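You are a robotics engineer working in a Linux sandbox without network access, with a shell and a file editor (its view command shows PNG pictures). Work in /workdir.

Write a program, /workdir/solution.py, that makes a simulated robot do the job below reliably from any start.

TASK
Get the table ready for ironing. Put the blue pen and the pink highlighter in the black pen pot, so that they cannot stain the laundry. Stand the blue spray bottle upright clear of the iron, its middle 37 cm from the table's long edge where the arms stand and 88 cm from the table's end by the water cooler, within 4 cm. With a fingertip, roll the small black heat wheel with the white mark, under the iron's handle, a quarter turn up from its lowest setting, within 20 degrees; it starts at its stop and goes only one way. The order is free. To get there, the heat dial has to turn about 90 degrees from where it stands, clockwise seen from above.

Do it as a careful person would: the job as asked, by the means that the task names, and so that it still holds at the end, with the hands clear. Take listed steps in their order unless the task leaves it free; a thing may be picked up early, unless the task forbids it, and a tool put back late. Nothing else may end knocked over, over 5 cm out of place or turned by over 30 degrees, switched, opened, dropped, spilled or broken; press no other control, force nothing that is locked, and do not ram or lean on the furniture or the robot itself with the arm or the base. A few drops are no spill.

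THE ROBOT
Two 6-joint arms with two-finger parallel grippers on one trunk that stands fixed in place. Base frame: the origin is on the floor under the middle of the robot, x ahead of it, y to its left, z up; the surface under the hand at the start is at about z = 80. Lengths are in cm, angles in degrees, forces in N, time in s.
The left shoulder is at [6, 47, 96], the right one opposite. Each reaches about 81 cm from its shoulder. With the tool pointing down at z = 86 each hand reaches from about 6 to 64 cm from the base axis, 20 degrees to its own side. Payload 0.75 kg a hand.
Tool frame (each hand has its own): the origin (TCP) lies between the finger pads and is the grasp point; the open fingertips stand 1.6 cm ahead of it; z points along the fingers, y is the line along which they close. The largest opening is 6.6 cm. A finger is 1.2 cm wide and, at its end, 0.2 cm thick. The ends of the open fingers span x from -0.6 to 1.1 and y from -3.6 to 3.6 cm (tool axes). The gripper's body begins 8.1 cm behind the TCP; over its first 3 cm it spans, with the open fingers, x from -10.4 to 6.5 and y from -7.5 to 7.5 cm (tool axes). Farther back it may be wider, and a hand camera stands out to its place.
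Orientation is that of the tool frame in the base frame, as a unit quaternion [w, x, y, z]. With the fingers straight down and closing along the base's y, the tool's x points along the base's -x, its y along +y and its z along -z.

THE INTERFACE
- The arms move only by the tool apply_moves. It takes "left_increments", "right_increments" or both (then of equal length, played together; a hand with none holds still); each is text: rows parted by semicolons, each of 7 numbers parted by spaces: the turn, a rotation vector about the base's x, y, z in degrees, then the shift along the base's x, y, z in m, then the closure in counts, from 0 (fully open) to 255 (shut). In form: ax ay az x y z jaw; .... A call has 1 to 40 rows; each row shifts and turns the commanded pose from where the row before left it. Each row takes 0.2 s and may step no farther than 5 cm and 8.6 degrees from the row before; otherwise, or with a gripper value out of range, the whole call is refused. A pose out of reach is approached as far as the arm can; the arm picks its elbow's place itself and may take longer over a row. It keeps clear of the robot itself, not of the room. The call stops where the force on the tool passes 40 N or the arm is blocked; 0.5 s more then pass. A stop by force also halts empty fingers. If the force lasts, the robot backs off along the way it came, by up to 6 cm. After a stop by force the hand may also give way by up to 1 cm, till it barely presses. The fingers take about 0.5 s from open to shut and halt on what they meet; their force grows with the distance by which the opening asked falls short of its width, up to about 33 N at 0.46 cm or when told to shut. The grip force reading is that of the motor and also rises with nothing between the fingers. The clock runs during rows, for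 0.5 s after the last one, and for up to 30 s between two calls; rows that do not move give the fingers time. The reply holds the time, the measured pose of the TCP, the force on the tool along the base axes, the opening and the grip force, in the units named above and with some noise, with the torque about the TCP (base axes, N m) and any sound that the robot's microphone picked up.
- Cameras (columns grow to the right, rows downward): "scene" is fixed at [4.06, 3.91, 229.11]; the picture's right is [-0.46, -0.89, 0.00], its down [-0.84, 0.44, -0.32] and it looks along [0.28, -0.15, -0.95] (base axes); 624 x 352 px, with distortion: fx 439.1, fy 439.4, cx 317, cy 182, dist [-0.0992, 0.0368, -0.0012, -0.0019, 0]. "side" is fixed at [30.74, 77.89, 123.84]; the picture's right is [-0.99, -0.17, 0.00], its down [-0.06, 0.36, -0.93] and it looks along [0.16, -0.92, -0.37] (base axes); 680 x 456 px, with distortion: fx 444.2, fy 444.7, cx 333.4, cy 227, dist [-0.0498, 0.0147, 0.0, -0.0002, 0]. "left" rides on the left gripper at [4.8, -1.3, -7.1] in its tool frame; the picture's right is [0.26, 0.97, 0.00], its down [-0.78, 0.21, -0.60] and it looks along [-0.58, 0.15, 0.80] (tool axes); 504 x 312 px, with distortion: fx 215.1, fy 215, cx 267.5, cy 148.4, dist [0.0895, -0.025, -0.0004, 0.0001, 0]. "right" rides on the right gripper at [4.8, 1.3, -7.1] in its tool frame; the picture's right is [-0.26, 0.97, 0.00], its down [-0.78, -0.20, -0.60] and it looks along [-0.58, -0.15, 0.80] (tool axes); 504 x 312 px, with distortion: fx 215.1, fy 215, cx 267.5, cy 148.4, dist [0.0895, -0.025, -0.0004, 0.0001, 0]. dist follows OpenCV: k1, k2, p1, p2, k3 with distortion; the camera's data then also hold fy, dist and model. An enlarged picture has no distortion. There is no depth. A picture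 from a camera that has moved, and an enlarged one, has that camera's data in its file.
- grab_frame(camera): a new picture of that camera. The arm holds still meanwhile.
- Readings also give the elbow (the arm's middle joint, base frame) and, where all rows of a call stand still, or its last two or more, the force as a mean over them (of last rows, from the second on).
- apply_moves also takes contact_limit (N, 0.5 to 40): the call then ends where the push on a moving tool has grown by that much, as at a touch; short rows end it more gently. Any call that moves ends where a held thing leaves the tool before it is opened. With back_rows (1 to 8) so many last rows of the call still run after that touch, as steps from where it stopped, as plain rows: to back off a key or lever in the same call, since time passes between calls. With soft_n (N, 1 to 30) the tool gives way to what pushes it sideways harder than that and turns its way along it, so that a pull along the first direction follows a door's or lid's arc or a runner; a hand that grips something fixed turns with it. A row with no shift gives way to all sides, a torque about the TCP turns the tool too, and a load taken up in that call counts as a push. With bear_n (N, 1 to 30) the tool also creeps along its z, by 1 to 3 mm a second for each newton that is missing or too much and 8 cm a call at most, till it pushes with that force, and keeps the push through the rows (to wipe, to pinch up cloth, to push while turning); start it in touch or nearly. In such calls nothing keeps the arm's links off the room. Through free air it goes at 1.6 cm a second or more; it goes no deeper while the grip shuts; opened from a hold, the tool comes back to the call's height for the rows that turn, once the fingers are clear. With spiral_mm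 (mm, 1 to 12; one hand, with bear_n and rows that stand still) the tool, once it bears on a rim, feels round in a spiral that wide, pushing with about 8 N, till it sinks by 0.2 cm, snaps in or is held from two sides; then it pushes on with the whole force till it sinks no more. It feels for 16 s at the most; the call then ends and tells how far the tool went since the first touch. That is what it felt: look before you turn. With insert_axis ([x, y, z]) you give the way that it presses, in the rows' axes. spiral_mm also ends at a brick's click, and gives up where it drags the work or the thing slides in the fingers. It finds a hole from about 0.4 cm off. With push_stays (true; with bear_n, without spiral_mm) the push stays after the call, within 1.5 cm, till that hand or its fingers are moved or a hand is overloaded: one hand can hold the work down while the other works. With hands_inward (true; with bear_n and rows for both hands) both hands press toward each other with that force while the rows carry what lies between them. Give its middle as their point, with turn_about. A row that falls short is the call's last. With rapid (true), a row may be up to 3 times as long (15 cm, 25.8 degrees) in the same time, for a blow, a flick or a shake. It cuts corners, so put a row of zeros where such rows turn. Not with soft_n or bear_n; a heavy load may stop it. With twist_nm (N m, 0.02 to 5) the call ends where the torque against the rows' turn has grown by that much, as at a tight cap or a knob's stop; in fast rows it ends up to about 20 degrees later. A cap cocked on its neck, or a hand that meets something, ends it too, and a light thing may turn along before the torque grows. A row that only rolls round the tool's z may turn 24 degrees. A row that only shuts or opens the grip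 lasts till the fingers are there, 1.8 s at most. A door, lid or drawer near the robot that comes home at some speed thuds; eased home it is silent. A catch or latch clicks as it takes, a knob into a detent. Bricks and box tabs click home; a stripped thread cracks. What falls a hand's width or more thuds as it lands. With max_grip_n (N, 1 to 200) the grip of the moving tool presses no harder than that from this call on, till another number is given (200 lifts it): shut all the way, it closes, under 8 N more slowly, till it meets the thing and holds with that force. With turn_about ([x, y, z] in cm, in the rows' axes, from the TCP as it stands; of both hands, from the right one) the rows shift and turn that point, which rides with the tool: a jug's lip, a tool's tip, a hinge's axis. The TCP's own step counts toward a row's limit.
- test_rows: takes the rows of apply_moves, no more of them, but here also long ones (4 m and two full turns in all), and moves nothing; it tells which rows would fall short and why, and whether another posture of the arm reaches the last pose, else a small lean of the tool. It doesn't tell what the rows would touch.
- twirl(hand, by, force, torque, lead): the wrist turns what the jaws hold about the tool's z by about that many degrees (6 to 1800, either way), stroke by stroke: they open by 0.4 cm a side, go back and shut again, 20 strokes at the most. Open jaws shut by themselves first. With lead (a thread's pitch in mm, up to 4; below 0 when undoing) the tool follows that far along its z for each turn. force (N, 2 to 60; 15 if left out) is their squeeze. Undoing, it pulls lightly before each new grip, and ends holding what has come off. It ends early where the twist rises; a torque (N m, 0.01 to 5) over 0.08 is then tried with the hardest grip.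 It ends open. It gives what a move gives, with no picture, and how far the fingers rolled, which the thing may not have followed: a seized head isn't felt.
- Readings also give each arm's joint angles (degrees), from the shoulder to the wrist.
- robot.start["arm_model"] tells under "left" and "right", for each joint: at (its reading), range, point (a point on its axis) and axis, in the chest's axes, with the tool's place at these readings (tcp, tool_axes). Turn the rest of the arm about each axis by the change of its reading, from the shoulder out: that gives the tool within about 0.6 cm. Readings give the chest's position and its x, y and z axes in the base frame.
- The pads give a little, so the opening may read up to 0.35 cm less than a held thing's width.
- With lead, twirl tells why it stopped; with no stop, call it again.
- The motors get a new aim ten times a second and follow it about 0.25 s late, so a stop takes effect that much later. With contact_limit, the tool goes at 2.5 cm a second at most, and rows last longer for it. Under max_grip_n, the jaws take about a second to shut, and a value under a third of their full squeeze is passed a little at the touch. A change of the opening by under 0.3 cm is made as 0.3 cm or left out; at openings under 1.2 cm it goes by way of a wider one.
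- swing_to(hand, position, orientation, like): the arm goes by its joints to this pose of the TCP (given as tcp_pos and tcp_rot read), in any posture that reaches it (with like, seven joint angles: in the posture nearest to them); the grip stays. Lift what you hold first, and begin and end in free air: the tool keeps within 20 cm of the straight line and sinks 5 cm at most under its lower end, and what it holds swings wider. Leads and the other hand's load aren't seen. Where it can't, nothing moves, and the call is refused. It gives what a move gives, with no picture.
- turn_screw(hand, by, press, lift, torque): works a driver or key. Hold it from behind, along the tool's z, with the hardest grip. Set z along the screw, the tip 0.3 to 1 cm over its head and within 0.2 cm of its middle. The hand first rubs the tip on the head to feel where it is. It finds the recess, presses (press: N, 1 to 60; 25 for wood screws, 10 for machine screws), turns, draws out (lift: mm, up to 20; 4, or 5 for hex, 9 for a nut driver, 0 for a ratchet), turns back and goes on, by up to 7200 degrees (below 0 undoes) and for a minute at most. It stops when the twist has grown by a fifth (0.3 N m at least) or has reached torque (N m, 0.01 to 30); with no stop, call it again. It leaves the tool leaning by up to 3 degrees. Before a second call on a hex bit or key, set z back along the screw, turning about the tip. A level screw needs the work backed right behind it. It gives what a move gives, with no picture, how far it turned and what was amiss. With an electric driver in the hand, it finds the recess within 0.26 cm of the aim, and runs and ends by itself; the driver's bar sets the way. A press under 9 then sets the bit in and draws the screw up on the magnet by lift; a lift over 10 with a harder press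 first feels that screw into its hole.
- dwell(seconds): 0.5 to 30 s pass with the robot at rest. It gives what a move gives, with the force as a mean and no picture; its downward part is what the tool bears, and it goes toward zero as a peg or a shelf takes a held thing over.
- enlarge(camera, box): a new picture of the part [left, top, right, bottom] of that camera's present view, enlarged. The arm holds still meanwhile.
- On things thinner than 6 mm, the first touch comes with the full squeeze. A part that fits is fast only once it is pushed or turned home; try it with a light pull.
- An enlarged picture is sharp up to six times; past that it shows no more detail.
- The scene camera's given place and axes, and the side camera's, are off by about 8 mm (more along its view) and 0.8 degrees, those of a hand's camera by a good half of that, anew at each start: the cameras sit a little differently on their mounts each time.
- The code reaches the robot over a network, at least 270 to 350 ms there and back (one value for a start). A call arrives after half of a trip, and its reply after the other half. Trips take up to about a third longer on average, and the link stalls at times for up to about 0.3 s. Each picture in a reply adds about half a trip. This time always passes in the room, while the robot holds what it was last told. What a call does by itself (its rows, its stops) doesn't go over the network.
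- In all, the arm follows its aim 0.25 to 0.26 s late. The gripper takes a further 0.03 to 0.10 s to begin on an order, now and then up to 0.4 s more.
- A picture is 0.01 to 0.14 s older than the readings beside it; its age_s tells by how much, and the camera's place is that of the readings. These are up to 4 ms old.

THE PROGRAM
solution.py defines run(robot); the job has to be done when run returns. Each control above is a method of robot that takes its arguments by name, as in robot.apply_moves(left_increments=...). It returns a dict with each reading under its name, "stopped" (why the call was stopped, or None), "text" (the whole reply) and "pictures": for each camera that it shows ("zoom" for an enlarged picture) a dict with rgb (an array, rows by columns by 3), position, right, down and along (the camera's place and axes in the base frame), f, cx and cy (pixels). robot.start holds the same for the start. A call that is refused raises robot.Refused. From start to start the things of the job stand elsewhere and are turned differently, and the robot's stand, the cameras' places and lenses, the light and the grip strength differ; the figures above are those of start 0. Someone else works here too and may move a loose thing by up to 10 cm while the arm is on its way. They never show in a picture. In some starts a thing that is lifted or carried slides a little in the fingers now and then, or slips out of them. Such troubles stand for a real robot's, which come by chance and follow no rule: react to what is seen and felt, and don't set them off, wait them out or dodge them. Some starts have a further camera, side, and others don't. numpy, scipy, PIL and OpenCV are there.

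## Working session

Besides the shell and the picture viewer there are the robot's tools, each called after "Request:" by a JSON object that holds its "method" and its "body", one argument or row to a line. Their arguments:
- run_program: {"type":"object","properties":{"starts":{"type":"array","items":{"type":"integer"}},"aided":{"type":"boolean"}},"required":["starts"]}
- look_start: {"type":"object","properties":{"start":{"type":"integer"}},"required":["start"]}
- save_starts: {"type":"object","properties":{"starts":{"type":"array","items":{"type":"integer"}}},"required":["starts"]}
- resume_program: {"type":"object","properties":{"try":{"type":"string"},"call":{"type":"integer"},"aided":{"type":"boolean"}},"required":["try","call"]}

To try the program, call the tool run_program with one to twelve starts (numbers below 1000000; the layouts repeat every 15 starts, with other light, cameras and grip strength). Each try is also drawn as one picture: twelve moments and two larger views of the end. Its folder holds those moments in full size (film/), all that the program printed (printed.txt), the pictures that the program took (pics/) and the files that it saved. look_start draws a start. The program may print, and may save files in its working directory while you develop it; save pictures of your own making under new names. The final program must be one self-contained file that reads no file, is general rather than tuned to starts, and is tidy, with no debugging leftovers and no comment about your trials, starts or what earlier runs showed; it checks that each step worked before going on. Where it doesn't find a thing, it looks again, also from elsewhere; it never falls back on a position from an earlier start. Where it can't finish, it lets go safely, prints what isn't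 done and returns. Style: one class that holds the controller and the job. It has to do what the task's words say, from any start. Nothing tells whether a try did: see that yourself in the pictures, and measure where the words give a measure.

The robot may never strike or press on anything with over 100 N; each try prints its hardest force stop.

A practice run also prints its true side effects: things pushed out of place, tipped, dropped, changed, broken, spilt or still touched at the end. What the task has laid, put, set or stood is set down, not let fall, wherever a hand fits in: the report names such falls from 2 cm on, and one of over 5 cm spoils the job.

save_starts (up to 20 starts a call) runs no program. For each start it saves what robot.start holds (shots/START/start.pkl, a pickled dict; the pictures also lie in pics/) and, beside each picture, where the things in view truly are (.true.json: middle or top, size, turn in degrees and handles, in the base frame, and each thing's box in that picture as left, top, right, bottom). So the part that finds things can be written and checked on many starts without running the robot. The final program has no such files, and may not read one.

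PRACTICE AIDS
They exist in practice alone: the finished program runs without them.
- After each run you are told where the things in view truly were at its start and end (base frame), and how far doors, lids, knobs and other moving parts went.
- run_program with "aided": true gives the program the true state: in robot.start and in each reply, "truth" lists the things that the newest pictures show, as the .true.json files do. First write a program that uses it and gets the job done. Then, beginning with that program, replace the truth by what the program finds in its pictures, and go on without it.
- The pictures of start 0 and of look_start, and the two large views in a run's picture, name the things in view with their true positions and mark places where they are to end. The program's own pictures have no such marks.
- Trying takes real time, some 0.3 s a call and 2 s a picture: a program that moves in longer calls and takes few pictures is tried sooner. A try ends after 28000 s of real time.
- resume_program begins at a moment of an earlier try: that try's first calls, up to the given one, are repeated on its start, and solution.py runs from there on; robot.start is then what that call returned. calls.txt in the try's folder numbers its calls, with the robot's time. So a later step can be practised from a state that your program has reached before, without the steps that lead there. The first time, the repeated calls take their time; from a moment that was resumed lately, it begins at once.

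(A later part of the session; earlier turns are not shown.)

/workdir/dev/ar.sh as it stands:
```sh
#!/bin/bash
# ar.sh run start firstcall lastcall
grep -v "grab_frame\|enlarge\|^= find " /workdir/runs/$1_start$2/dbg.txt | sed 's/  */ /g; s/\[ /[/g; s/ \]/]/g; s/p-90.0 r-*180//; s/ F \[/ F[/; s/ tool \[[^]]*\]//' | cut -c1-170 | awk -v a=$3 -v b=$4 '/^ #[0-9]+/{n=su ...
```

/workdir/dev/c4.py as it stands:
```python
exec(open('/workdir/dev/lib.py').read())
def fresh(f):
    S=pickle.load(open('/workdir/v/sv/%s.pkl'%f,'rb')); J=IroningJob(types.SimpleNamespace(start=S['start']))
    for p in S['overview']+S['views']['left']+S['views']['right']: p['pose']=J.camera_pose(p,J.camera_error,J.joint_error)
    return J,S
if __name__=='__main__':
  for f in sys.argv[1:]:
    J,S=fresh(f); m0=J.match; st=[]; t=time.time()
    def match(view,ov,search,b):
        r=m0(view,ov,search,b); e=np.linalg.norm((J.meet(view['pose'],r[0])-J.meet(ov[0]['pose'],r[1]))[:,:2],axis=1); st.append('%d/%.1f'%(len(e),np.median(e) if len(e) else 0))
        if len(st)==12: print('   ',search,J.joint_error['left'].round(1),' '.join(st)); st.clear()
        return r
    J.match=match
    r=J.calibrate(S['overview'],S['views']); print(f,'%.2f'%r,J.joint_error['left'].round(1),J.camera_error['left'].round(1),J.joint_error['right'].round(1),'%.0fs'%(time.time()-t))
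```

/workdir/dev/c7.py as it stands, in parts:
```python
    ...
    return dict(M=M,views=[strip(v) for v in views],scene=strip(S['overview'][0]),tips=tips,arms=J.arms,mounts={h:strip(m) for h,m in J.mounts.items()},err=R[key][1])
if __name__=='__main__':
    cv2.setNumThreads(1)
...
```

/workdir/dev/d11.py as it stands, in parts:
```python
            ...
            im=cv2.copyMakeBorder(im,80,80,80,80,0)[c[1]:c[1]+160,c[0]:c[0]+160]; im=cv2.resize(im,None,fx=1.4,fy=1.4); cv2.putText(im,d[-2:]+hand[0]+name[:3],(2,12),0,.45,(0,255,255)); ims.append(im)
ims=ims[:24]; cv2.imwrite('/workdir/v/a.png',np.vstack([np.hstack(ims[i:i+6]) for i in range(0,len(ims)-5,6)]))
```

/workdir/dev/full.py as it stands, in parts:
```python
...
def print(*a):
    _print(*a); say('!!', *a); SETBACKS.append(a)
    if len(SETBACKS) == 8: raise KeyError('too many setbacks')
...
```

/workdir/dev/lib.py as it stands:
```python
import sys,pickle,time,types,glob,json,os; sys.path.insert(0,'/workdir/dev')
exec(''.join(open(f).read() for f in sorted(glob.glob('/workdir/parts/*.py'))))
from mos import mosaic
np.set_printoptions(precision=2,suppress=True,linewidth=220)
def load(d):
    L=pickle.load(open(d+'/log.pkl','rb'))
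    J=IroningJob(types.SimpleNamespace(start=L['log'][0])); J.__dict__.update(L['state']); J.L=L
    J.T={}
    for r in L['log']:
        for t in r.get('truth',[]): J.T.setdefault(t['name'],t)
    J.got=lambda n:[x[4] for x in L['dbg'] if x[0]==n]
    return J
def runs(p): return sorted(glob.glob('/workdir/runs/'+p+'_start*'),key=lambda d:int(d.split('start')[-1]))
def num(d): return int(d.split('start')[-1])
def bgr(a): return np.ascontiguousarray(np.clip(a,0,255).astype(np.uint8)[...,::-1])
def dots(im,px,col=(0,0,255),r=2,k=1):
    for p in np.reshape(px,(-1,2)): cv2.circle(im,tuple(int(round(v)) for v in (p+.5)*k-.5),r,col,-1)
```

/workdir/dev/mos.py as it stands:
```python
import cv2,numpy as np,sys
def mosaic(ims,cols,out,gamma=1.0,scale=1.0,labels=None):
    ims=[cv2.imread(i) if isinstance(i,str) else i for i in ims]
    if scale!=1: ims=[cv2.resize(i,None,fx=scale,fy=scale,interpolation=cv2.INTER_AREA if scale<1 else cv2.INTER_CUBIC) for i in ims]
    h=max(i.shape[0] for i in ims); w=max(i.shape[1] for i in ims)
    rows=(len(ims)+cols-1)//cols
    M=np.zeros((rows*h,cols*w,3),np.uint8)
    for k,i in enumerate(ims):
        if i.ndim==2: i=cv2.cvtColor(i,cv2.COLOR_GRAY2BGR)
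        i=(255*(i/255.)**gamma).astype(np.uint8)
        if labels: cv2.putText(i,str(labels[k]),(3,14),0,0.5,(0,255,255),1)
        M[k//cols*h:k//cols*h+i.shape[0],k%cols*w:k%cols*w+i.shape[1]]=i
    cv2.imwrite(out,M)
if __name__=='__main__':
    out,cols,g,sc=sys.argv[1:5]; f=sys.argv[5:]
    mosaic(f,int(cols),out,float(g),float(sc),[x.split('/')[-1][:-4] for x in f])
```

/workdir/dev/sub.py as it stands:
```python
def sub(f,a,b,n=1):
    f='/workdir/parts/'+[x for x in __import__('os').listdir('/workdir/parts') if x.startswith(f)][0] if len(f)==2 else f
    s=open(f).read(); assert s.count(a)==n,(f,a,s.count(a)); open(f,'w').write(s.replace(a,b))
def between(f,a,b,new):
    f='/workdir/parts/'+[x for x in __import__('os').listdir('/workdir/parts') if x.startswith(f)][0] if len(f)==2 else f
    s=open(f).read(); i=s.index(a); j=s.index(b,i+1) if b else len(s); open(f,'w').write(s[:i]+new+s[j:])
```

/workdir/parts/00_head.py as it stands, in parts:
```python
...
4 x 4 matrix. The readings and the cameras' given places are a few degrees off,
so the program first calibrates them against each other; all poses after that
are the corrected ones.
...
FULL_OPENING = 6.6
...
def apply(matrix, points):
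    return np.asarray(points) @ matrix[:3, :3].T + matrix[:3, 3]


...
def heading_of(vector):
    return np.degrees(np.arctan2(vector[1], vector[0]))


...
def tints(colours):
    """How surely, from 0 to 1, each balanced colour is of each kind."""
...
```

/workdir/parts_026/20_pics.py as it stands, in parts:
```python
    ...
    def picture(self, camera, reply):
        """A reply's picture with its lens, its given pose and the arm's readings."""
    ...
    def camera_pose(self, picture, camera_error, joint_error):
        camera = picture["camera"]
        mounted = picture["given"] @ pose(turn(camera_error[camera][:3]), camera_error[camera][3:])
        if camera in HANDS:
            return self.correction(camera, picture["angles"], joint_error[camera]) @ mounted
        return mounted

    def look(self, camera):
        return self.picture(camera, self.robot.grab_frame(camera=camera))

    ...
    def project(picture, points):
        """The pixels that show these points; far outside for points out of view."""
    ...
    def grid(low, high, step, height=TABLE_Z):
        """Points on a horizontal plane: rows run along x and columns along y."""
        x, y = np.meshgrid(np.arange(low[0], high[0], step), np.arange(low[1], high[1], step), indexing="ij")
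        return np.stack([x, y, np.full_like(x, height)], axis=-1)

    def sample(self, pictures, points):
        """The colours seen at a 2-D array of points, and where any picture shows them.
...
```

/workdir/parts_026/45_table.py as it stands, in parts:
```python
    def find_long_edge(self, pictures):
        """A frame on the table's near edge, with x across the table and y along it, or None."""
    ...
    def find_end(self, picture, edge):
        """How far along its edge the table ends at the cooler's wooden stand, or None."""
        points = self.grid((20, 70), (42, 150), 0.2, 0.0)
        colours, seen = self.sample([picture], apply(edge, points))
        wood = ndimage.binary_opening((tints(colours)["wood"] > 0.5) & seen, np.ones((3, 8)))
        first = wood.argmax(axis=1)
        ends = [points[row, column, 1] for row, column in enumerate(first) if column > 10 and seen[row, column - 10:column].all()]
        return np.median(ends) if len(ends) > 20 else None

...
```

View /workdir/runs/027_start76/film.png

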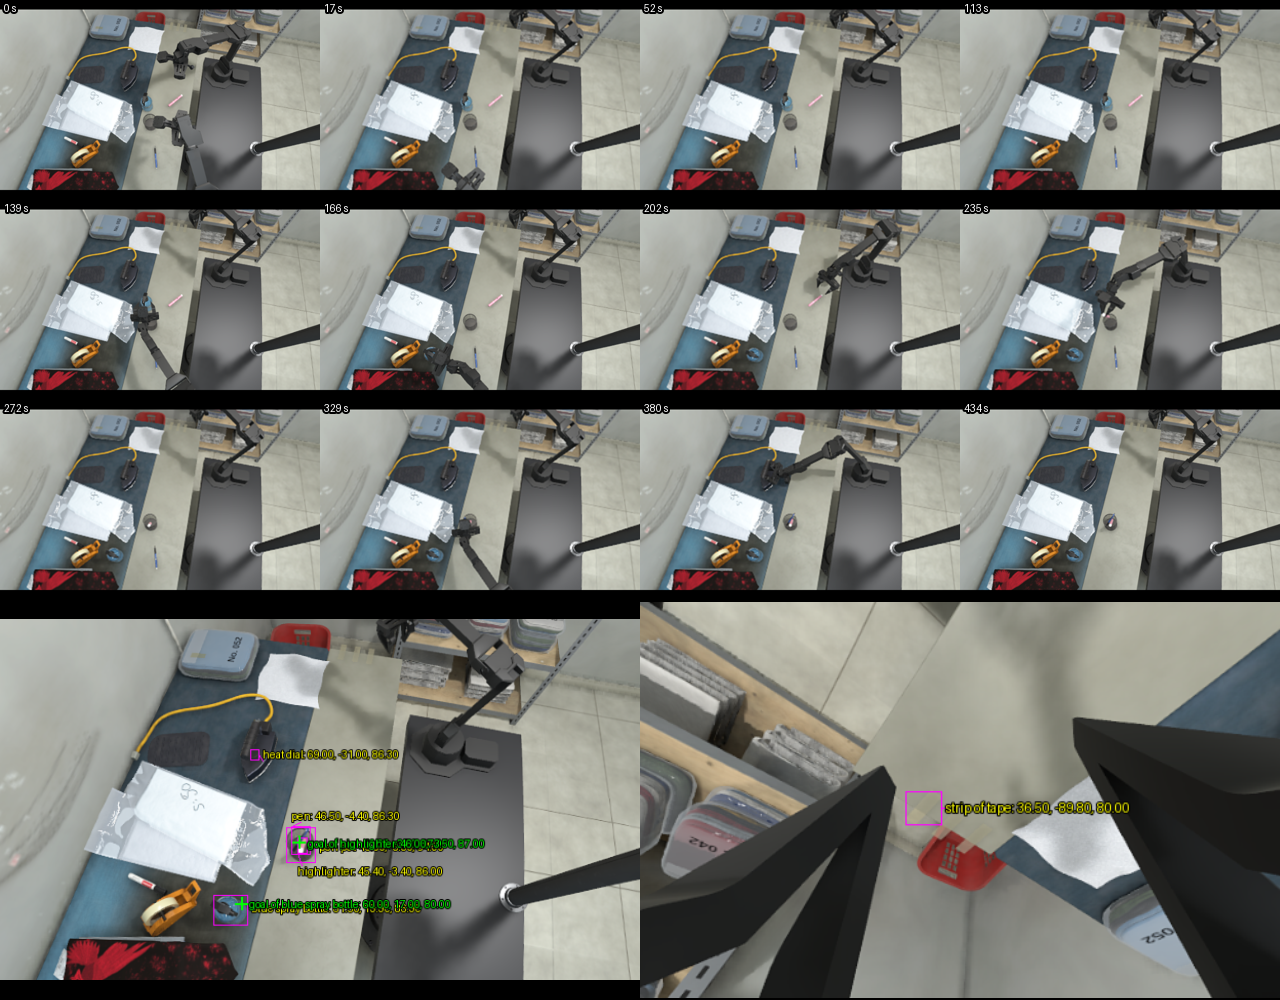

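```bash
cd /workdir && export OMP_NUM_THREADS=1 OPENBLAS_NUM_THREADS=1 && cat > dev/g1.py <<'E'
exec(open('/workdir/dev/lib.py').read())
for run in sys.argv[1:]:
    out=[]
    for d in runs(run):
        J=load(d); g=np.array(J.T['blue spray bottle']['centre'][:2])+[9,32]
        out.append('%d:%+.1f,%+.1f'%(num(d),*(J.goal[:2]-g)))
    print(run,' '.join(out))
E
python dev/g1.py 023 024 025 026 027
python - <<'E'
exec(open('/workdir/dev/lib.py').read())
J=load('/workdir/runs/027_start76')
for n in (70,73): print(J.L['log'][n]['text'][:900]); print(J.L['log'][n]['args']); print()
E
```

```text
023 6:-0.1,+1.0 21:-0.0,+0.9 23:+0.4,+0.8 24:+0.4,+0.1 25:+0.1,+0.3 26:-0.1,+0.7 27:+0.2,+0.3 28:+0.4,+0.0 30:+0.6,-1.1 31:+0.1,+0.6 32:-0.0,+0.4 33:+0.5,+0.5
024 23:+0.5,+0.8 26:-0.1,+0.7 34:+0.2,+1.5 35:+0.2,-0.5 36:-0.1,+1.3 37:+0.6,-0.5 38:+0.7,+0.5 39:+0.1,-0.2 40:+0.3,+0.1 41:-0.3,+0.5 42:+0.3,+0.0 43:+0.5,+0.4
025 44:+0.4,-0.3 45:+0.5,-1.1 46:+0.2,+0.5 47:+0.3,+0.7 48:+0.7,+0.4 49:+0.0,+1.9 50:+0.7,-0.3 51:+0.3,+1.5 52:+0.9,+0.5 53:+0.5,+0.8 54:+0.3,+0.3 55:-0.1,+0.4
026 52:+1.0,+0.4 56:-0.0,+0.8 57:+0.3,+0.5 58:+0.3,+0.6 59:+0.3,-0.1 60:-0.0,-1.8 61:+0.1,+0.5 62:+0.2,+0.6 63:+0.4,+0.3 64:+0.2,+1.5 65:+0.5,-0.3 67:+0.7,+0.5
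027 68:+0.5,+0.5 69:+0.6,-0.3 70:-0.3,-0.6 71:-0.3,+0.2 72:+0.3,-0.1 73:+0.3,+0.0 74:+0.4,+0.1 75:+0.6,-1.1 76:+0.2,+2.7 77:+0.3,+0.3 78:+0.6,+0.1 79:+0.1,+1.1
time: 152.9
left_tcp_pos: [51.21, -14.16, 99.6]
left_tcp_rot: [0.484, 0.481, 0.645, -0.345]
left_wrist_force: [-14.8, 12.7, -1.4]
left_ft_torque: [-0.02, -0.14, 0.25]
left_gripper_width: 1.82
left_grasp_force: 32.7
left_joint angles: [47.5, 56.8, 0.0, 37.0, 59.4, 27.5, -65.2]
left_elbow: [25.21, 26.09, 107.51]
right_tcp_pos: [28.48, -62.73, 112.64]
right_tcp_rot: [-0.019, 0.303, 0.953, 0.007]
right_wrist_force: [-2.3, 1.7, -4.2]
right_ft_torque: [-0.07, -0.17, -0.03]
right_gripper_width: 6.61
right_grasp_force: 0.1
right_joint angles: [-35.0, -13.3, 0.0, 91.7, 0.1, 104.0, 0.2]
right_elbow: [5.12, -46.42, 126.6]
left joints allow a turn about the tool's z of: [110.0, -240.0]
chest position: [-0.0, -0.02, 96.0]
chest axes: [[1.0, 0.0, 0.0], [0.0, 1.0, 0.0], [0.0, 0.0, 1.0]]
stops so far: 1, the hardest at 40 N
stopped in row 3 (left hand): the force on the tool passed its limit at 40 N (th
{'left_increments': '-0.00266 -0.03770 2.88610 0.01067 0.01439 0.00029 255;-0.00266 -0.03770 2.88610 0.01067 0.01439 0.00029 255;-0.00266 -0.03770 2.88610 0.01067 0.01439 0.00029 255;-0.00266 -0.03770 2.88610 0.01067 0.01439 0.00029 255;-0.00266 -0.03770 2.88610 0.01067 0.01439 0.00029 255;-0.00266 -0.03770 2.88610 0.01067 0.01439 0.00029 255;-0.00266 -0.03770 2.88610 0.01067 0.01439 0.00029 255;-0.00266 -0.03770 2.88610 0.01067 0.01439 0.00029 255;-0.00266 -0.03770 2.88610 0.01067 0.01439 0.00029 255;-0.00266 -0.03770 2.88610 0.01067 0.01439 0.00029 255;-0.00266 -0.03770 2.88610 0.01067 0.01439 0.00029 255;-0.00266 -0.03770 2.88610 0.01067 0.01439 0.00029 255;-0.00266 -0.03770 2.88610 0.01067 0.01439 0.00029 255;-0.00266 -0.03770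 2.88610 0.01067 0.01439 0.00029 255;-0.00266 -0.03770 2.88610 0.01067 0.01439 0.00029 255;-0.00190 -0.02693 2.06150 -0.00773 0.01431 0.00021 255;-0.00190 -0.02693 2.06150 -0.00773 0.01431 0.00021 255;-0.00190 -0.02693 2.06150 -0.00773 0.01431 0.00021 255;-0.00190 -0.02693 2.06150 -0.00773 0.01431 0.00021 255;-0.00190 -0.02693 2.06150 -0.00773 0.01431 0.00021 255;-0.00190 -0.02693 2.06150 -0.00773 0.01431 0.00021 255;-0.00190 -0.02693 2.06150 -0.00773 0.01431 0.00021 255;-0.00190 -0.02693 2.06150 -0.00773 0.01431 0.00021 255;-0.00190 -0.02693 2.06150 -0.00773 0.01431 0.00021 255'}

time: 159.2
left_tcp_pos: [63.98, 2.64, 98.76]
left_tcp_rot: [0.566, 0.279, 0.754, -0.181]
left_wrist_force: [15.9, -7.2, -17.8]
left_ft_torque: [0.04, 0.14, -0.33]
left_gripper_width: 1.82
left_grasp_force: 32.9
left_joint angles: [37.2, 44.3, 0.0, 62.5, 68.4, 0.9, -71.3]
left_elbow: [26.11, 31.8, 113.3]
left hand out of reach, approached as far as the arm can: row 13 (row 13: the arm can't take that pose from this posture; short by 1.3 cm and 2.0 degrees)
right_tcp_pos: [28.51, -62.73, 112.68]
right_tcp_rot: [-0.019, 0.303, 0.953, 0.007]
right_wrist_force: [-1.5, 0.9, -1.2]
right_ft_torque: [-0.04, -0.09, -0.02]
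right_gripper_width: 6.61
right_grasp_force: 0.0
right_joint angles: [-35.0, -13.3, 0.0, 91.6, 0.1, 104.0, 0.2]
right_elbow: [5.12, -46.42, 126.6]
left joints allow a turn about the tool's z of: [190.0, -320.0]
chest position: [-0.0, -0.02, 96.0]
chest axes: [[1.0, 0.0, 0.0], [
{'left_increments': '-0.04613 -0.07909 2.81558 0.01046 0.01412 0.00090 255;-0.04613 -0.07909 2.81558 0.01046 0.01412 0.00090 255;-0.04613 -0.07909 2.81558 0.01046 0.01412 0.00090 255;-0.04613 -0.07909 2.81558 0.01046 0.01412 0.00090 255;-0.04613 -0.07909 2.81558 0.01046 0.01412 0.00090 255;-0.04613 -0.07909 2.81558 0.01046 0.01412 0.00090 255;-0.04613 -0.07909 2.81558 0.01046 0.01412 0.00090 255;-0.04613 -0.07909 2.81558 0.01046 0.01412 0.00090 255;-0.04613 -0.07909 2.81558 0.01046 0.01412 0.00090 255;-0.04613 -0.07909 2.81558 0.01046 0.01412 0.00090 255;-0.04613 -0.07909 2.81558 0.01046 0.01412 0.00090 255;-0.04613 -0.07909 2.81558 0.01046 0.01412 0.00090 255;-0.04613 -0.07909 2.81558 0.01046 0.01412 0.00090 255;-0.04613 -0.07909 2.81558 0.01046 0.01412 0.00090 255;-0.04613 -0.07909 2.81558 0.01046 0.01412 0.00090 255;-0.03295 -0.05649 2.01113 -0.00789 0.01399 0.00064 255;-0.03295 -0.05649 2.01113 -0.00789 0.01399 0.00064 255;-0.03295 -0.05649 2.01113 -0.00789 0.01399 0.00064 255;-0.03295 -0.05649 2.01113 -0.00789 0.01399 0.00064 255;-0.03295 -0.05649 2.01113 -0.00789 0.01399 0.00064 255;-0.03295 -0.05649 2.01113 -0.00789 0.01399 0.00064 255;-0.03295 -0.05649 2.01113 -0.00789 0.01399 0.00064 255;-0.03295 -0.05649 2.01113 -0.00789 0.01399 0.00064 255;-0.03295 -0.05649 2.01113 -0.00789 0.01399 0.00064 255'}
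```

```bash
cd /workdir && export OMP_NUM_THREADS=1 OPENBLAS_NUM_THREADS=1 && cat > dev/g2.py <<'E'
exec(open('/workdir/dev/lib.py').read())
def end_view(J):
    L=J.L['log']; n=[x[1] for x in J.L['dbg'] if x[0]=='calibrate'][0]
    for r in L[n+1:]:
        if r['call']=='grab_frame' and r['args']['camera']=='left':
            J.readings=r; return J.picture('left',r)
if __name__=='__main__':
  ims=[]
  for k in sys.argv[1:]:
    J=load('/workdir/runs/'+k); J.opening['left']=FULL_OPENING; p=end_view(J)
    o=np.array(J.T['blue spray bottle']['centre'][:2])-[51,-5]
    im=cv2.resize(bgr(p['rgb']),None,fx=1.25,fy=1.25)
    dots(im,J.project(p,[[x+o[0],115+o[1],80] for x in range(23,90,3)]),k=1.25,r=1)
    dots(im,J.project(p,[[23+o[0],y+o[1],80] for y in range(70,116,3)]),k=1.25,r=1)
    cv2.putText(im,k,(5,15),0,.5,(0,255,255)); ims.append(im)
    print(k,J.joint_error['left'],J.camera_error['left'],J.camera_error['scene'],heading_of(J.edge[:3,0]), J.goal[:2]-o-[60,27])
  cv2.imwrite('/workdir/v/a.png',np.vstack([np.hstack(ims[i:i+2]) for i in range(0,len(ims),2)]))
E
python dev/g2.py 027_start76 026_start60 025_start49 027_start75 026_start64 027_start73
```

```text
Traceback (most recent call last):
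  File "/workdir/dev/g2.py", line 10, in <module>
    J=load('/workdir/runs/'+k); J.opening['left']=FULL_OPENING; p=end_view(J)
                                                                  ~~~~~~~~^^^
  File "/workdir/dev/g2.py", line 6, in end_view
    J.readings=r; return J.picture('left',r)
                         ~~~~~~~~~^^^^^^^^^^
  File "<string>", line 445, in picture
  File "<string>", line 293, in read_angles
KeyError: 'left_joint angles'
```

View /workdir/v/a.png

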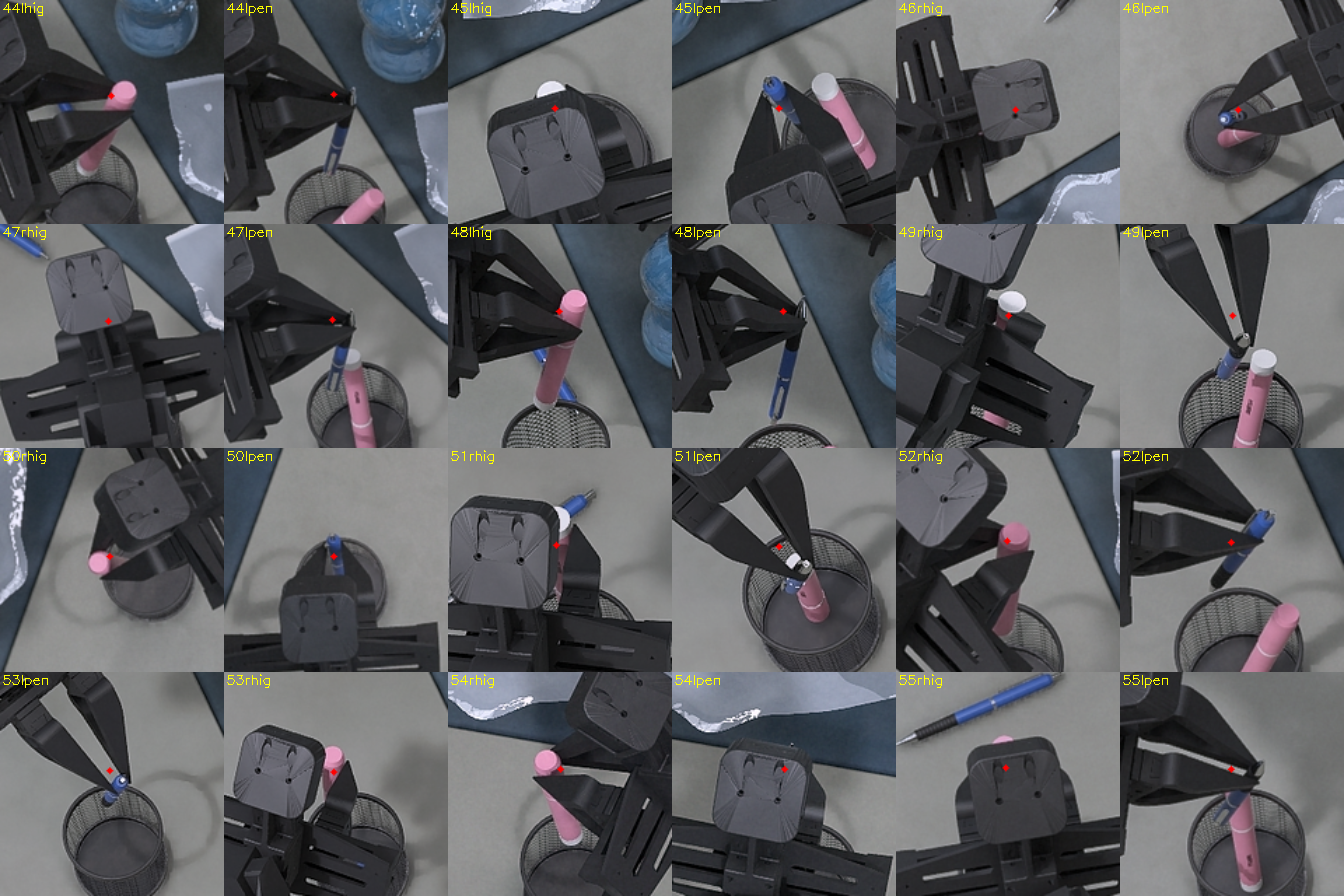

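```bash
cd /workdir && export OMP_NUM_THREADS=1 OPENBLAS_NUM_THREADS=1 && python - <<'E'
s=open('/workdir/dev/g2.py').read()
s=s.replace("""    for r in L[n+1:]:
""","""    for r in L[n:]:
        if 'left_joint angles' in r: J.readings=r
""").replace("J.readings=r; return J.picture","return J.picture")
open('/workdir/dev/g2.py','w').write(s)
E
python dev/g2.py 027_start76 026_start60 025_start49 027_start75 026_start64 027_start73 && echo ok
```

```text
027_start76 [-0.29  0.14 -0.05  0.57  0.32  0.52] [-0.09 -0.42 -0.33 -0.04 -0.08 -0.14] [ 0.13  0.05 -0.09 -0.26 -0.11 -0.59] -0.25 [0.19 2.74]
026_start60 [ 0.82  0.04 -0.36 -1.75 -0.52  1.1 ] [-0.25  0.02 -0.04 -0.17 -0.63  0.97] [ 0.12  0.18  0.25  0.07 -0.07  0.16] 0.0 [-0.  -1.8]
025_start49 [ 0.05  0.18 -0.22 -1.89  1.2   2.25] [ 0.12  0.23  0.2   0.61 -0.42  0.22] [-0.31 -0.12 -0.4   0.18 -0.07  0.13] 0.5 [0.05 1.93]
027_start75 [ 1.28  0.74 -0.71 -2.15 -1.29  1.62] [-0.38  0.18  0.11 -0.72 -0.39 -0.8 ] [-0.3   0.35  1.08  0.62 -0.2   1.19] -0.5 [ 0.63 -1.13]
026_start64 [ 0.05  0.25 -0.27 -1.76  1.06  2.13] [-0.19 -0.09 -0.1   0.37  0.35  0.05] [ 0.13  0.26 -0.75  0.39 -0.21 -0.52] 0.5 [0.15 1.53]
027_start73 [ 0.6   0.95 -1.24 -2.16  0.   -3.99] [-0.35 -0.02 -0.12  0.28  0.14 -0.56] [-0.26  0.16  0.03 -0.2  -1.06 -0.57] 0.0 [0.3 0. ]
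ok
```

View /workdir/v/a.png

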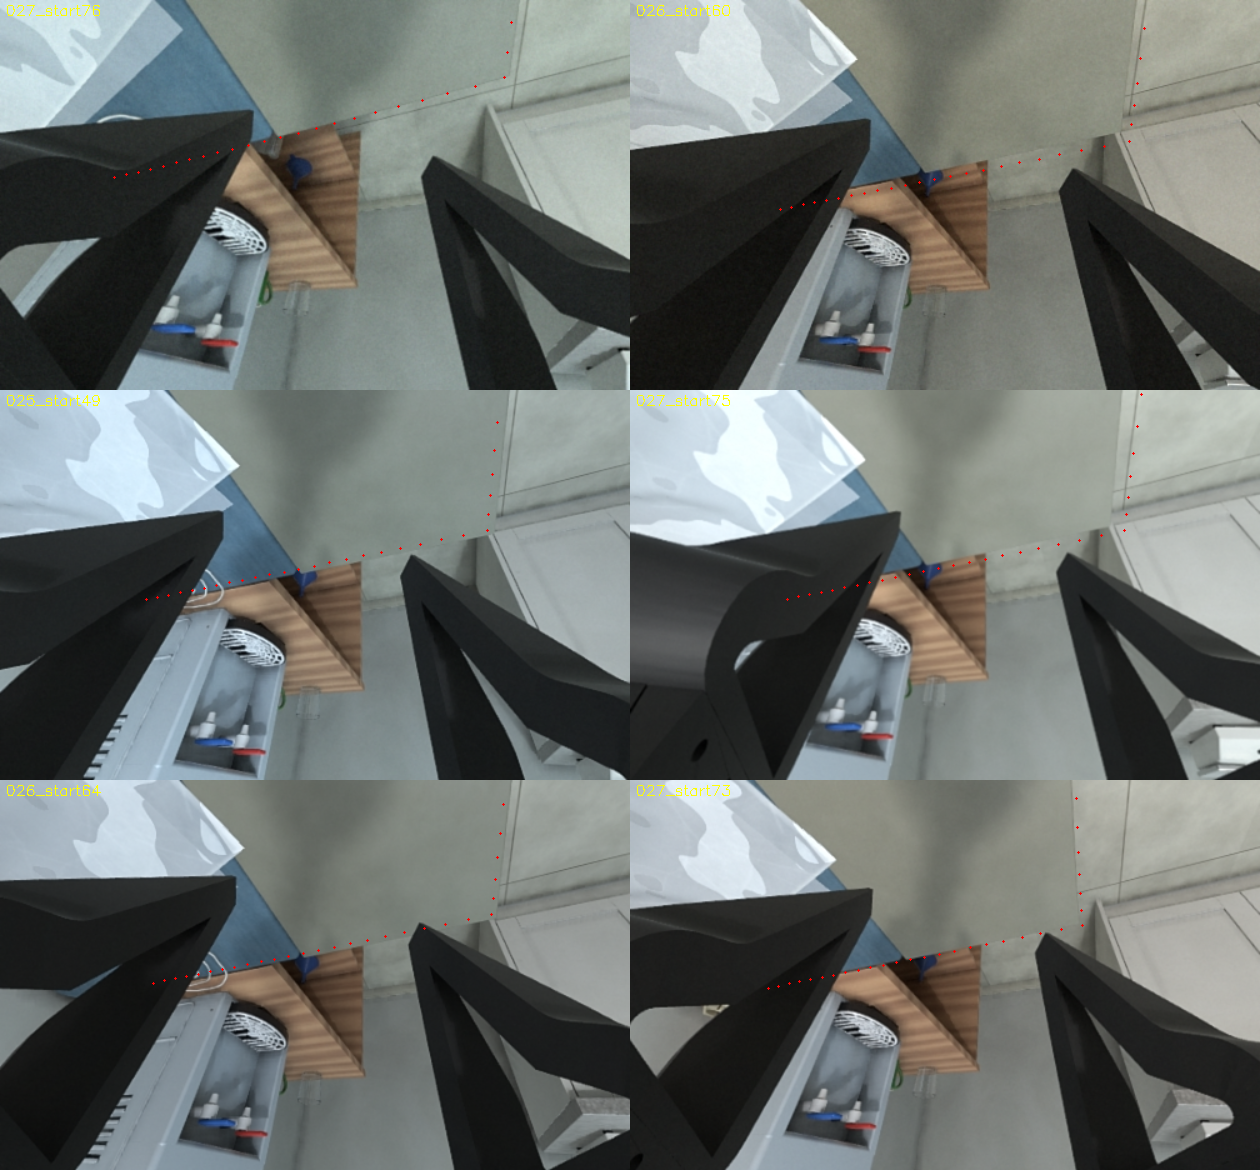

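```bash
cd /workdir && export OMP_NUM_THREADS=1 OPENBLAS_NUM_THREADS=1 && cat > dev/g3.py <<'E'
exec(open('/workdir/dev/g2.py').read().split("if __name__")[0])
R=[]
for run in ('023','024','025','026','027'):
  for d in runs(run):
    J=load(d); J.opening['left']=FULL_OPENING; p=end_view(J)
    o=np.array(J.T['blue spray bottle']['centre'][:2])-[51,-5]
    R.append((d[-11:],p,J.edge,o))
pickle.dump(R,open('/workdir/v/ends.pkl','wb'))
E
python dev/g3.py && cat > dev/g4.py <<'E'
exec(open('/workdir/dev/lib.py').read())
R=pickle.load(open('/workdir/v/ends.pkl','rb')); J=load('/workdir/runs/027_start76')
out=[]
for k,p,edge,o in R:
    points = J.grid((10, 70), (50, 150), 0.2, 0.0)
    colours, seen = J.sample([p], apply(edge, points))
    wood = ndimage.binary_opening((tints(colours)["wood"] > 0.5) & seen, np.ones((3, 8)))
    first = wood.argmax(axis=1)
    E=np.array([points[row, column] for row, column in enumerate(first) if column > 10 and seen[row, column - 10:column].all()])
    row=[]
    for lo,hi in ((20,42),(10,50)):
        e=E[(E[:,0]>=lo)&(E[:,0]<hi),1]
        row+=[apply(edge,[37,np.percentile(e,q)-88,0])[1]-27-o[1] for q in (50,30,15,5)]+[len(e)]
    out.append(row)
    if max(np.abs(row[:4]))>1.2: print(k,np.array(row))
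out=np.array(out); print(out.mean(0),out.std(0),out.min(0),out.max(0),sep='\n')
E
python dev/g4.py
```

```text
023_start30 [ -1.13  -1.13  -1.13  -1.33 110.    -1.13  -1.13  -1.13  -1.33 133.  ]
024_start34 [  1.46   1.26   1.26   1.26 109.     1.46   1.26   1.26   1.26 122.  ]
024_start36 [  1.28   1.08   1.08   0.88  94.     1.28   1.08   1.08   0.88 114.  ]
025_start45 [ -1.13  -1.33  -1.33  -1.33 110.    -1.13  -1.13  -1.33  -1.33 156.  ]
025_start49 [  1.93   1.93   1.73   1.73 109.     2.13   1.93   1.73   1.73 148.  ]
025_start51 [  1.49   1.49   1.49   1.45  97.     1.49   1.49   1.49   1.29 110.  ]
026_start60 [ -1.8   -1.8   -1.96  -2.   109.    -1.8   -1.8   -2.    -2.   114.  ]
026_start64 [  1.53   1.53   1.53   1.33 109.     1.53   1.53   1.34   1.33 148.  ]
027_start75 [-1.13 -1.33 -1.33 -1.33 84.   -1.13 -1.33 -1.33 -1.33 89.  ]
027_start76 [  2.74   0.34   0.14   0.14 107.     2.94   0.34   0.14   0.14 131.  ]
[  0.35   0.23   0.18   0.14 100.72   0.46   0.24   0.18   0.14 125.17]
[ 0.73  0.67  0.66  0.66 14.11  0.85  0.66  0.66  0.66 21.88]
[-1.8  -1.8  -1.96 -2.   58.   -1.8  -1.8  -2.   -2.   84.  ]
[  2.74   1.93   1.73   1.73 110.     2.94   1.93   1.73   1.73 168.  ]
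```

```bash
cd /workdir && export OMP_NUM_THREADS=1 OPENBLAS_NUM_THREADS=1 && python - <<'E'
exec(open('/workdir/dev/sub.py').read())
sub('40','''        return np.median(ends) if len(ends) > 20 else None''','''        return np.percentile(ends, 15) if len(ends) > 20 else None  # things on the stand hide some of its wood''')
E
cat > dev/g5.py <<'E'
exec(open('/workdir/dev/c4.py').read().split("if __name__")[0])
R=pickle.load(open('/workdir/v/ends.pkl','rb')); C=pickle.load(open('/workdir/v/cal_%s.pkl'%sys.argv[1],'rb')); out=[]
for k,p,edge,o in R:
    if k not in C: continue
    J,S=fresh(k); J.joint_error,J.camera_error=C[k][1]
    for q in S['overview']+[p]: q['pose']=J.camera_pose(q,J.camera_error,J.joint_error)
    e=J.find_long_edge(S['overview']); end=J.find_end(p,e); g=apply(e,[37,end-88,0])[:2]-o-[60,27]; out.append(g)
    if np.linalg.norm(g)>1.1: print(k,g,J.joint_error['left'])
out=np.array(out); print(len(out),out.mean(0),out.std(0),out.min(0),out.max(0))
E
python dev/g5.py k15
```

```text
023_start30 [ 0.52 -1.73] [ 1.32  0.78 -0.61 -2.05 -1.38  1.24]
024_start36 [-0.04  1.17] [ 0.41  0.28 -0.23 -2.65  1.98  0.32]
024_start37 [1.12 0.47] [-2.4   0.32 -0.45  5.54 -0.77 -4.97]
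025_start45 [ 0.64 -1.39] [ 1.4   0.76 -0.61 -2.23 -1.37  1.16]
025_start49 [-0.06  1.19] [ 0.12  0.59 -0.68 -1.79  1.68  2.34]
026_start52 [1.  0.6] [-2.3   0.36 -0.81  5.46 -0.64 -4.46]
026_start60 [ 0.52 -1.53] [ 1.22  0.86 -0.83 -2.05 -1.21  1.4 ]
47 [0.3  0.12] [0.38 0.62] [-0.4  -1.73] [1.12 1.19]Traceback (most recent call last):
  File "<stdin>", line 2, in <module>
  File "<string>", line 3, in sub
AssertionError: ('/workdir/parts/40_find.py', '        return np.median(ends) if len(ends) > 20 else None', 0)
```

```bash
cd /workdir && export OMP_NUM_THREADS=1 OPENBLAS_NUM_THREADS=1 && grep -l "np.median(ends)" parts/* && python - <<'E'
exec(open('/workdir/dev/sub.py').read())
sub('45','''        return np.median(ends) if len(ends) > 20 else None''','''        return np.percentile(ends, 15) if len(ends) > 20 else None  # things on the stand hide some of its wood''')
E
python dev/g5.py k15; cat > dev/g6.py <<'E'
exec(open('/workdir/dev/lib.py').read())
# carry legs with the bottle: lowest true bottom height, short rows, final error
for run in sys.argv[1:]:
  out=[]
  for d in runs(run):
    L=pickle.load(open(d+'/log.pkl','rb')); b=[t['centre'] for r in L['log'] for t in r.get('truth',[]) if t['name']=='blue spray bottle']
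    e=np.array(b[-1][:2])-np.array(b[0][:2])-[9,32]
    txt=open(d+'/dbg.txt').read()
    short=[i for i,r in enumerate(L['log']) if 'out of reach' in r.get('text','')]
    out.append('%d:%.1f c%d%s'%(num(d),np.linalg.norm(e),txt.count('> carry_upright'),' short%s'%short if short else ''))
  print(run,' | '.join(out))
E
python dev/g6.py 023 024 025 026 027
```

```text
parts/45_table.py
023_start30 [ 0.52 -1.73] [ 1.32  0.78 -0.61 -2.05 -1.38  1.24]
024_start37 [1.13 0.27] [-2.4   0.32 -0.45  5.54 -0.77 -4.97]
025_start45 [ 0.64 -1.59] [ 1.4   0.76 -0.61 -2.23 -1.37  1.16]
025_start49 [-0.06  1.19] [ 0.12  0.59 -0.68 -1.79  1.68  2.34]
026_start60 [ 0.52 -1.73] [ 1.22  0.86 -0.83 -2.05 -1.21  1.4 ]
47 [0.3  0.01] [0.38 0.64] [-0.4  -1.73] [1.13 1.19]
023 6:1.4 c1 | 21:0.9 c1 short[77] | 23:0.7 c1 | 24:0.6 c1 | 25:1.2 c1 | 26:1.6 c1 | 27:0.7 c1 | 28:1.2 c1 short[79] | 30:1.0 c1 | 31:0.6 c2 | 32:0.3 c1 | 33:0.9 c2
024 23:1.4 c1 | 26:1.6 c1 | 34:1.1 c1 | 35:1.0 c2 | 36:1.4 c1 | 37:1.0 c2 | 38:0.9 c1 | 39:0.8 c1 | 40:1.3 c1 | 41:1.1 c1 | 42:0.8 c1 | 43:1.2 c1
025 44:0.6 c1 | 45:1.4 c1 | 46:1.1 c2 | 47:1.2 c1 | 48:0.6 c1 | 49:0.8 c1 | 50:1.9 c2 short[65, 77] | 51:1.7 c1 | 52:2.5 c2 | 53:0.6 c1 | 54:0.6 c1 | 55:0.9 c1
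026 52:2.6 c2 | 56:2.2 c1 | 57:1.3 c1 | 58:0.8 c1 short[74] | 59:0.3 c1 | 60:1.7 c1 | 61:0.7 c2 | 62:0.3 c1 | 63:0.4 c1 | 64:0.6 c1 | 65:1.0 c2 | 67:1.5 c2
027 68:0.7 c1 | 69:0.8 c1 | 70:0.8 c1 | 71:1.2 c1 | 72:1.1 c1 | 73:0.3 c1 short[77] | 74:0.3 c1 | 75:0.9 c1 | 76:3.3 c3 short[73] | 77:0.7 c1 | 78:1.2 c1 | 79:1.1 c1
```

```bash
cd /workdir && for a in "023 21 76 79" "023 28 78 81" "025 50 64 78" "026 58 73 76" "027 73 76 79"; do echo "== $a"; dev/ar.sh $a | grep -v "disturbed\|bring"; done; python - <<'E'
import pickle,re
for k,n in (('023_start21',77),('023_start28',79),('025_start50',65),('025_start50',77),('026_start58',74),('027_start73',77)):
    L=pickle.load(open('/workdir/runs/%s/log.pkl'%k,'rb'))['log']; print(k,n,[l for l in L[n]['text'].split('\n') if 'out of reach' in l])
E
```

```text
== 023 21 76 79
 #76 t171 l rows3 <64.84 28.01 103.27 h1 p12.9 r-1> F[0 -1 -9] w 6.59 0 q [25 22 94 69 -30 -56] 
> observe 
> travel left <28.13 62.50 112.00 h35 p90.0 r0> 
 #77 t173 l rows19 <63.91 33.94 114.89 h-12 p11.2 r-9> F[12 -3 -5] w 6.59 0 q [12 8 93 70 -2 -59] 
 #78 swing_to {'hand': 'left', 'position': [61.02150795246021, 39.97839529412025, 116.22156071976755], 'orientation': [0.5613187172673111, 0.04353156596633419, 0.80949048
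 #79 t179 l rows15 <27.78 62.78 113.23 h34 p89.2 r0> F[3 1 -7] w 6.59 0 q [-37 -16 93 3 101 -2] 
> put_away highlighter 
= plan highlighter -> [right, <4.62 -0.00 1.62 h180 p70.0 r180>, False] 0.1s
> take right highlighter <4.62 -0.00 1.62 h180 p70.0 r180> 
> travel right <37.01 -10.48 90.62 h13 p70.0 r180> 
== 023 28 78 81
 #78 t173 l rows3 <65.88 26.67 103.99 h-1 p14.1 r-0> F[0 -1 -8] w 6.59 0 q [26 24 90 75 -25 -61] 
> observe 
> travel left <28.12 62.50 112.00 h35 p90.0 r0> 
 #79 t175 l rows21 <64.96 31.94 116.20 h-13 p9.1 r-8> F[9 -4 -4] w 6.59 0 q [14 11 89 83 -2 -69] 
 #80 swing_to {'hand': 'left', 'position': [62.09358409867491, 37.62634155279151, 118.0152989159367], 'orientation': [0.5826306890196885, 0.049279928552133964, 0.78532013
 #81 t182 l rows17 <27.72 62.77 113.29 h34 p89.4 r0> F[4 3 -2] w 6.59 0 q [-37 -16 93 3 103 2] 
> put_away highlighter 
= plan highlighter -> [right, <-4.62 0.00 1.62 h0 p70.0 r180>, False] 0.1s
> take right highlighter <-4.62 0.00 1.62 h0 p70.0 r180> 
> travel right <43.04 -16.80 90.62 h27 p70.0 r180> 
== 025 50 64 78
 #64 t142 l rows4 <56.14 -10.23 100.49 h-73 p15.6 r-0> F[-3 2 -10] w 1.8 33 q [41 61 28 61 37 -68] 
 ~ in hand bottle [56.2 -10.4 90.4] off [0.18 -0.31 0.05] yaw -75.0 tilt 1.0 exp 1
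> set_down left False 
> carry_upright left <65.70 21.74 101.54 h0 p14.7 r0> 
 #65 t146 l rows21 <65.40 5.38 101.97 h-35 p14.6 r2> F[14 -5 -16] w 1.8 33 q [35 41 64 71 1 -76] 
 ~ in hand bottle [66.2 5.5 92.] off [0.63 -0.13 0.17] yaw -38.0 tilt 2.0 exp 2
> carry_upright left <65.70 21.74 101.54 h0 p14.7 r0> 
 #68 t152 l rows10 <65.19 22.00 103.03 h1 p13.9 r2> F[-8 6 -6] w 1.8 33 q [32 28 85 79 -31 -73] 
 ~ in hand bottle [65.9 22.8 92.9] off [0.58 0.54 0.01] yaw -2.0 tilt 2.0 exp 2
 #71 t156 l rows1 <65.49 22.05 103.19 h0 p13.4 r-1> F[-17 8 -1] w 1.8 33 q [32 29 84 78 -31 -71] 
 ~ in hand bottle [66.3 22.4 93.1] off [0.6 0.46 0.05] yaw -2.0 tilt 2.0 exp 1
 #72 t157 l rows1 <65.81 21.80 101.67 h0 p14.5 r0> F[-16 8 0] w 1.8 33 q [32 30 84 78 -30 -70] 
 ~ in hand bottle [66.4 22.3 91.5] off [0.57 0.5 -0.03] yaw -2.0 tilt 1.0 exp 0
> lower left <65.70 21.74 97.04 h0 p14.7 r0> 
 #73 t162 l rows20 <65.95 21.59 97.07 h-0 p12.8 r-0> F[4 -1 7] w 1.8 33 q [32 35 86 64 -33 -55] 
 ~ in hand bottle [66.7 22. 87.] off [0.43 0.47 0.06] yaw -2.0 tilt 2.0 exp 2
 #74 t164 l rows7 <65.90 21.60 96.65 h-0 p13.3 r-0> F[-2 2 4] w 6.6 0 q [32 35 86 64 -33 -54] 
 #75 t167 l rows8 <65.95 21.67 100.32 h1 p16.2 r1> F[-2 -1 -9] w 6.6 0 q [32 32 83 81 -30 -74] 
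 #76 t168 l rows4 <66.03 21.44 103.62 h-0 p13.5 r-0> F[0 2 -7] w 6.6 0 q [32 30 82 81 -30 -74] 
> observe 
> travel left <28.13 62.47 112.00 h35 p90.0 r0> 
 #77 t171 l rows24 <66.09 28.55 118.21 h-15 p5.9 r-9> F[14 -6 -6] w 6.6 0 q [18 14 82 84 -2 -78] 
 #78 swing_to {'hand': 'left', 'position': [63.26298607550747, 34.576022809685, 119.69159545287411], 'orientation': [0.608653293666548, 0.12569397926945855, 0.76326338928
== 026 58 73 76
 #73 t168 l rows3 <65.36 27.50 103.17 h0 p13.0 r-1> F[1 1 -8] w 6.57 0 q [26 24 93 69 -28 -52] 
> observe 
> travel left <28.11 62.49 112.00 h35 p90.0 r0> 
 #74 t171 l rows19 <64.46 33.06 114.89 h-12 p10.8 r-9> F[11 -4 -4] w 6.57 0 q [13 10 92 72 -1 -56] 
 #75 swing_to {'hand': 'left', 'position': [61.48211155840508, 38.64815036976303, 115.67095823002732], 'orientation': [0.5513314200143884, 0.025562765207130685, 0.8108404
 #76 t177 l rows15 <27.92 62.59 113.25 h34 p89.1 r-0> F[4 2 -4] w 6.57 0 q [-36 -16 93 3 103 2] 
> put_away highlighter 
= plan highlighter -> [right, <-4.62 0.00 1.62 h0 p70.0 r180>, False] 0.1s
> take right highlighter <-4.62 0.00 1.62 h0 p70.0 r180> 
> travel right <42.89 -16.75 90.62 h27 p70.0 r180> 
== 027 73 76 79
 #76 t163 l rows3 <64.76 27.03 102.89 h-0 p13.7 r-2> F[3 0 -6] w 6.59 0 q [26 22 95 70 -28 -53] 
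> observe 
> travel left <28.10 62.49 112.00 h35 p90.0 r0> 
 #77 t166 l rows19 <64.46 32.57 114.49 h-13 p11.1 r-10> F[9 -4 -4] w 6.59 0 q [14 9 93 75 -2 -59] 
 #78 swing_to {'hand': 'left', 'position': [61.09925472344818, 38.27150464965139, 115.88448216288431], 'orientation': [0.5537387475562207, 0.027351696576550864, 0.8076460
 #79 t172 l rows16 <27.79 62.60 113.44 h9 p88.8 r-25> F[8 5 5] w 6.59 0 q [-37 -17 94 3 102 2] 
> put_away highlighter 
= plan highlighter -> [right, <-4.62 0.00 1.62 h0 p70.0 r180>, False] 0.1s
> take right highlighter <-4.62 0.00 1.62 h0 p70.0 r180> 
> travel right <42.74 -16.90 90.62 h27 p70.0 r180> 
023_start21 77 ["left hand out of reach, approached as far as the arm can: row 5 (row 5: the arm can't take that pose from this posture; short by 2.0 cm and 4.0 degrees)"]
023_start28 79 ["left hand out of reach, approached as far as the arm can: row 5 (row 5: the arm can't take that pose from this posture; short by 2.2 cm and 5.0 degrees)"]
025_start50 65 ["left hand out of reach, approached as far as the arm can: row 11 (row 11: the arm can't take that pose from this posture; short by 0.7 cm and 2.0 degrees)"]
025_start50 77 ["left hand out of reach, approached as far as the arm can: row 6 (row 6: the arm can't take that pose from this posture; short by 3.3 cm and 5.0 degrees)"]
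026_start58 74 ["left hand out of reach, approached as far as the arm can: row 5 (row 5: the arm can't take that pose from this posture; short by 2.5 cm and 5.0 degrees)"]
027_start73 77 ["left hand out of reach, approached as far as the arm can: row 5 (row 5: the arm can't take that pose from this posture; short by 2.4 cm and 5.0 degrees)"]
```

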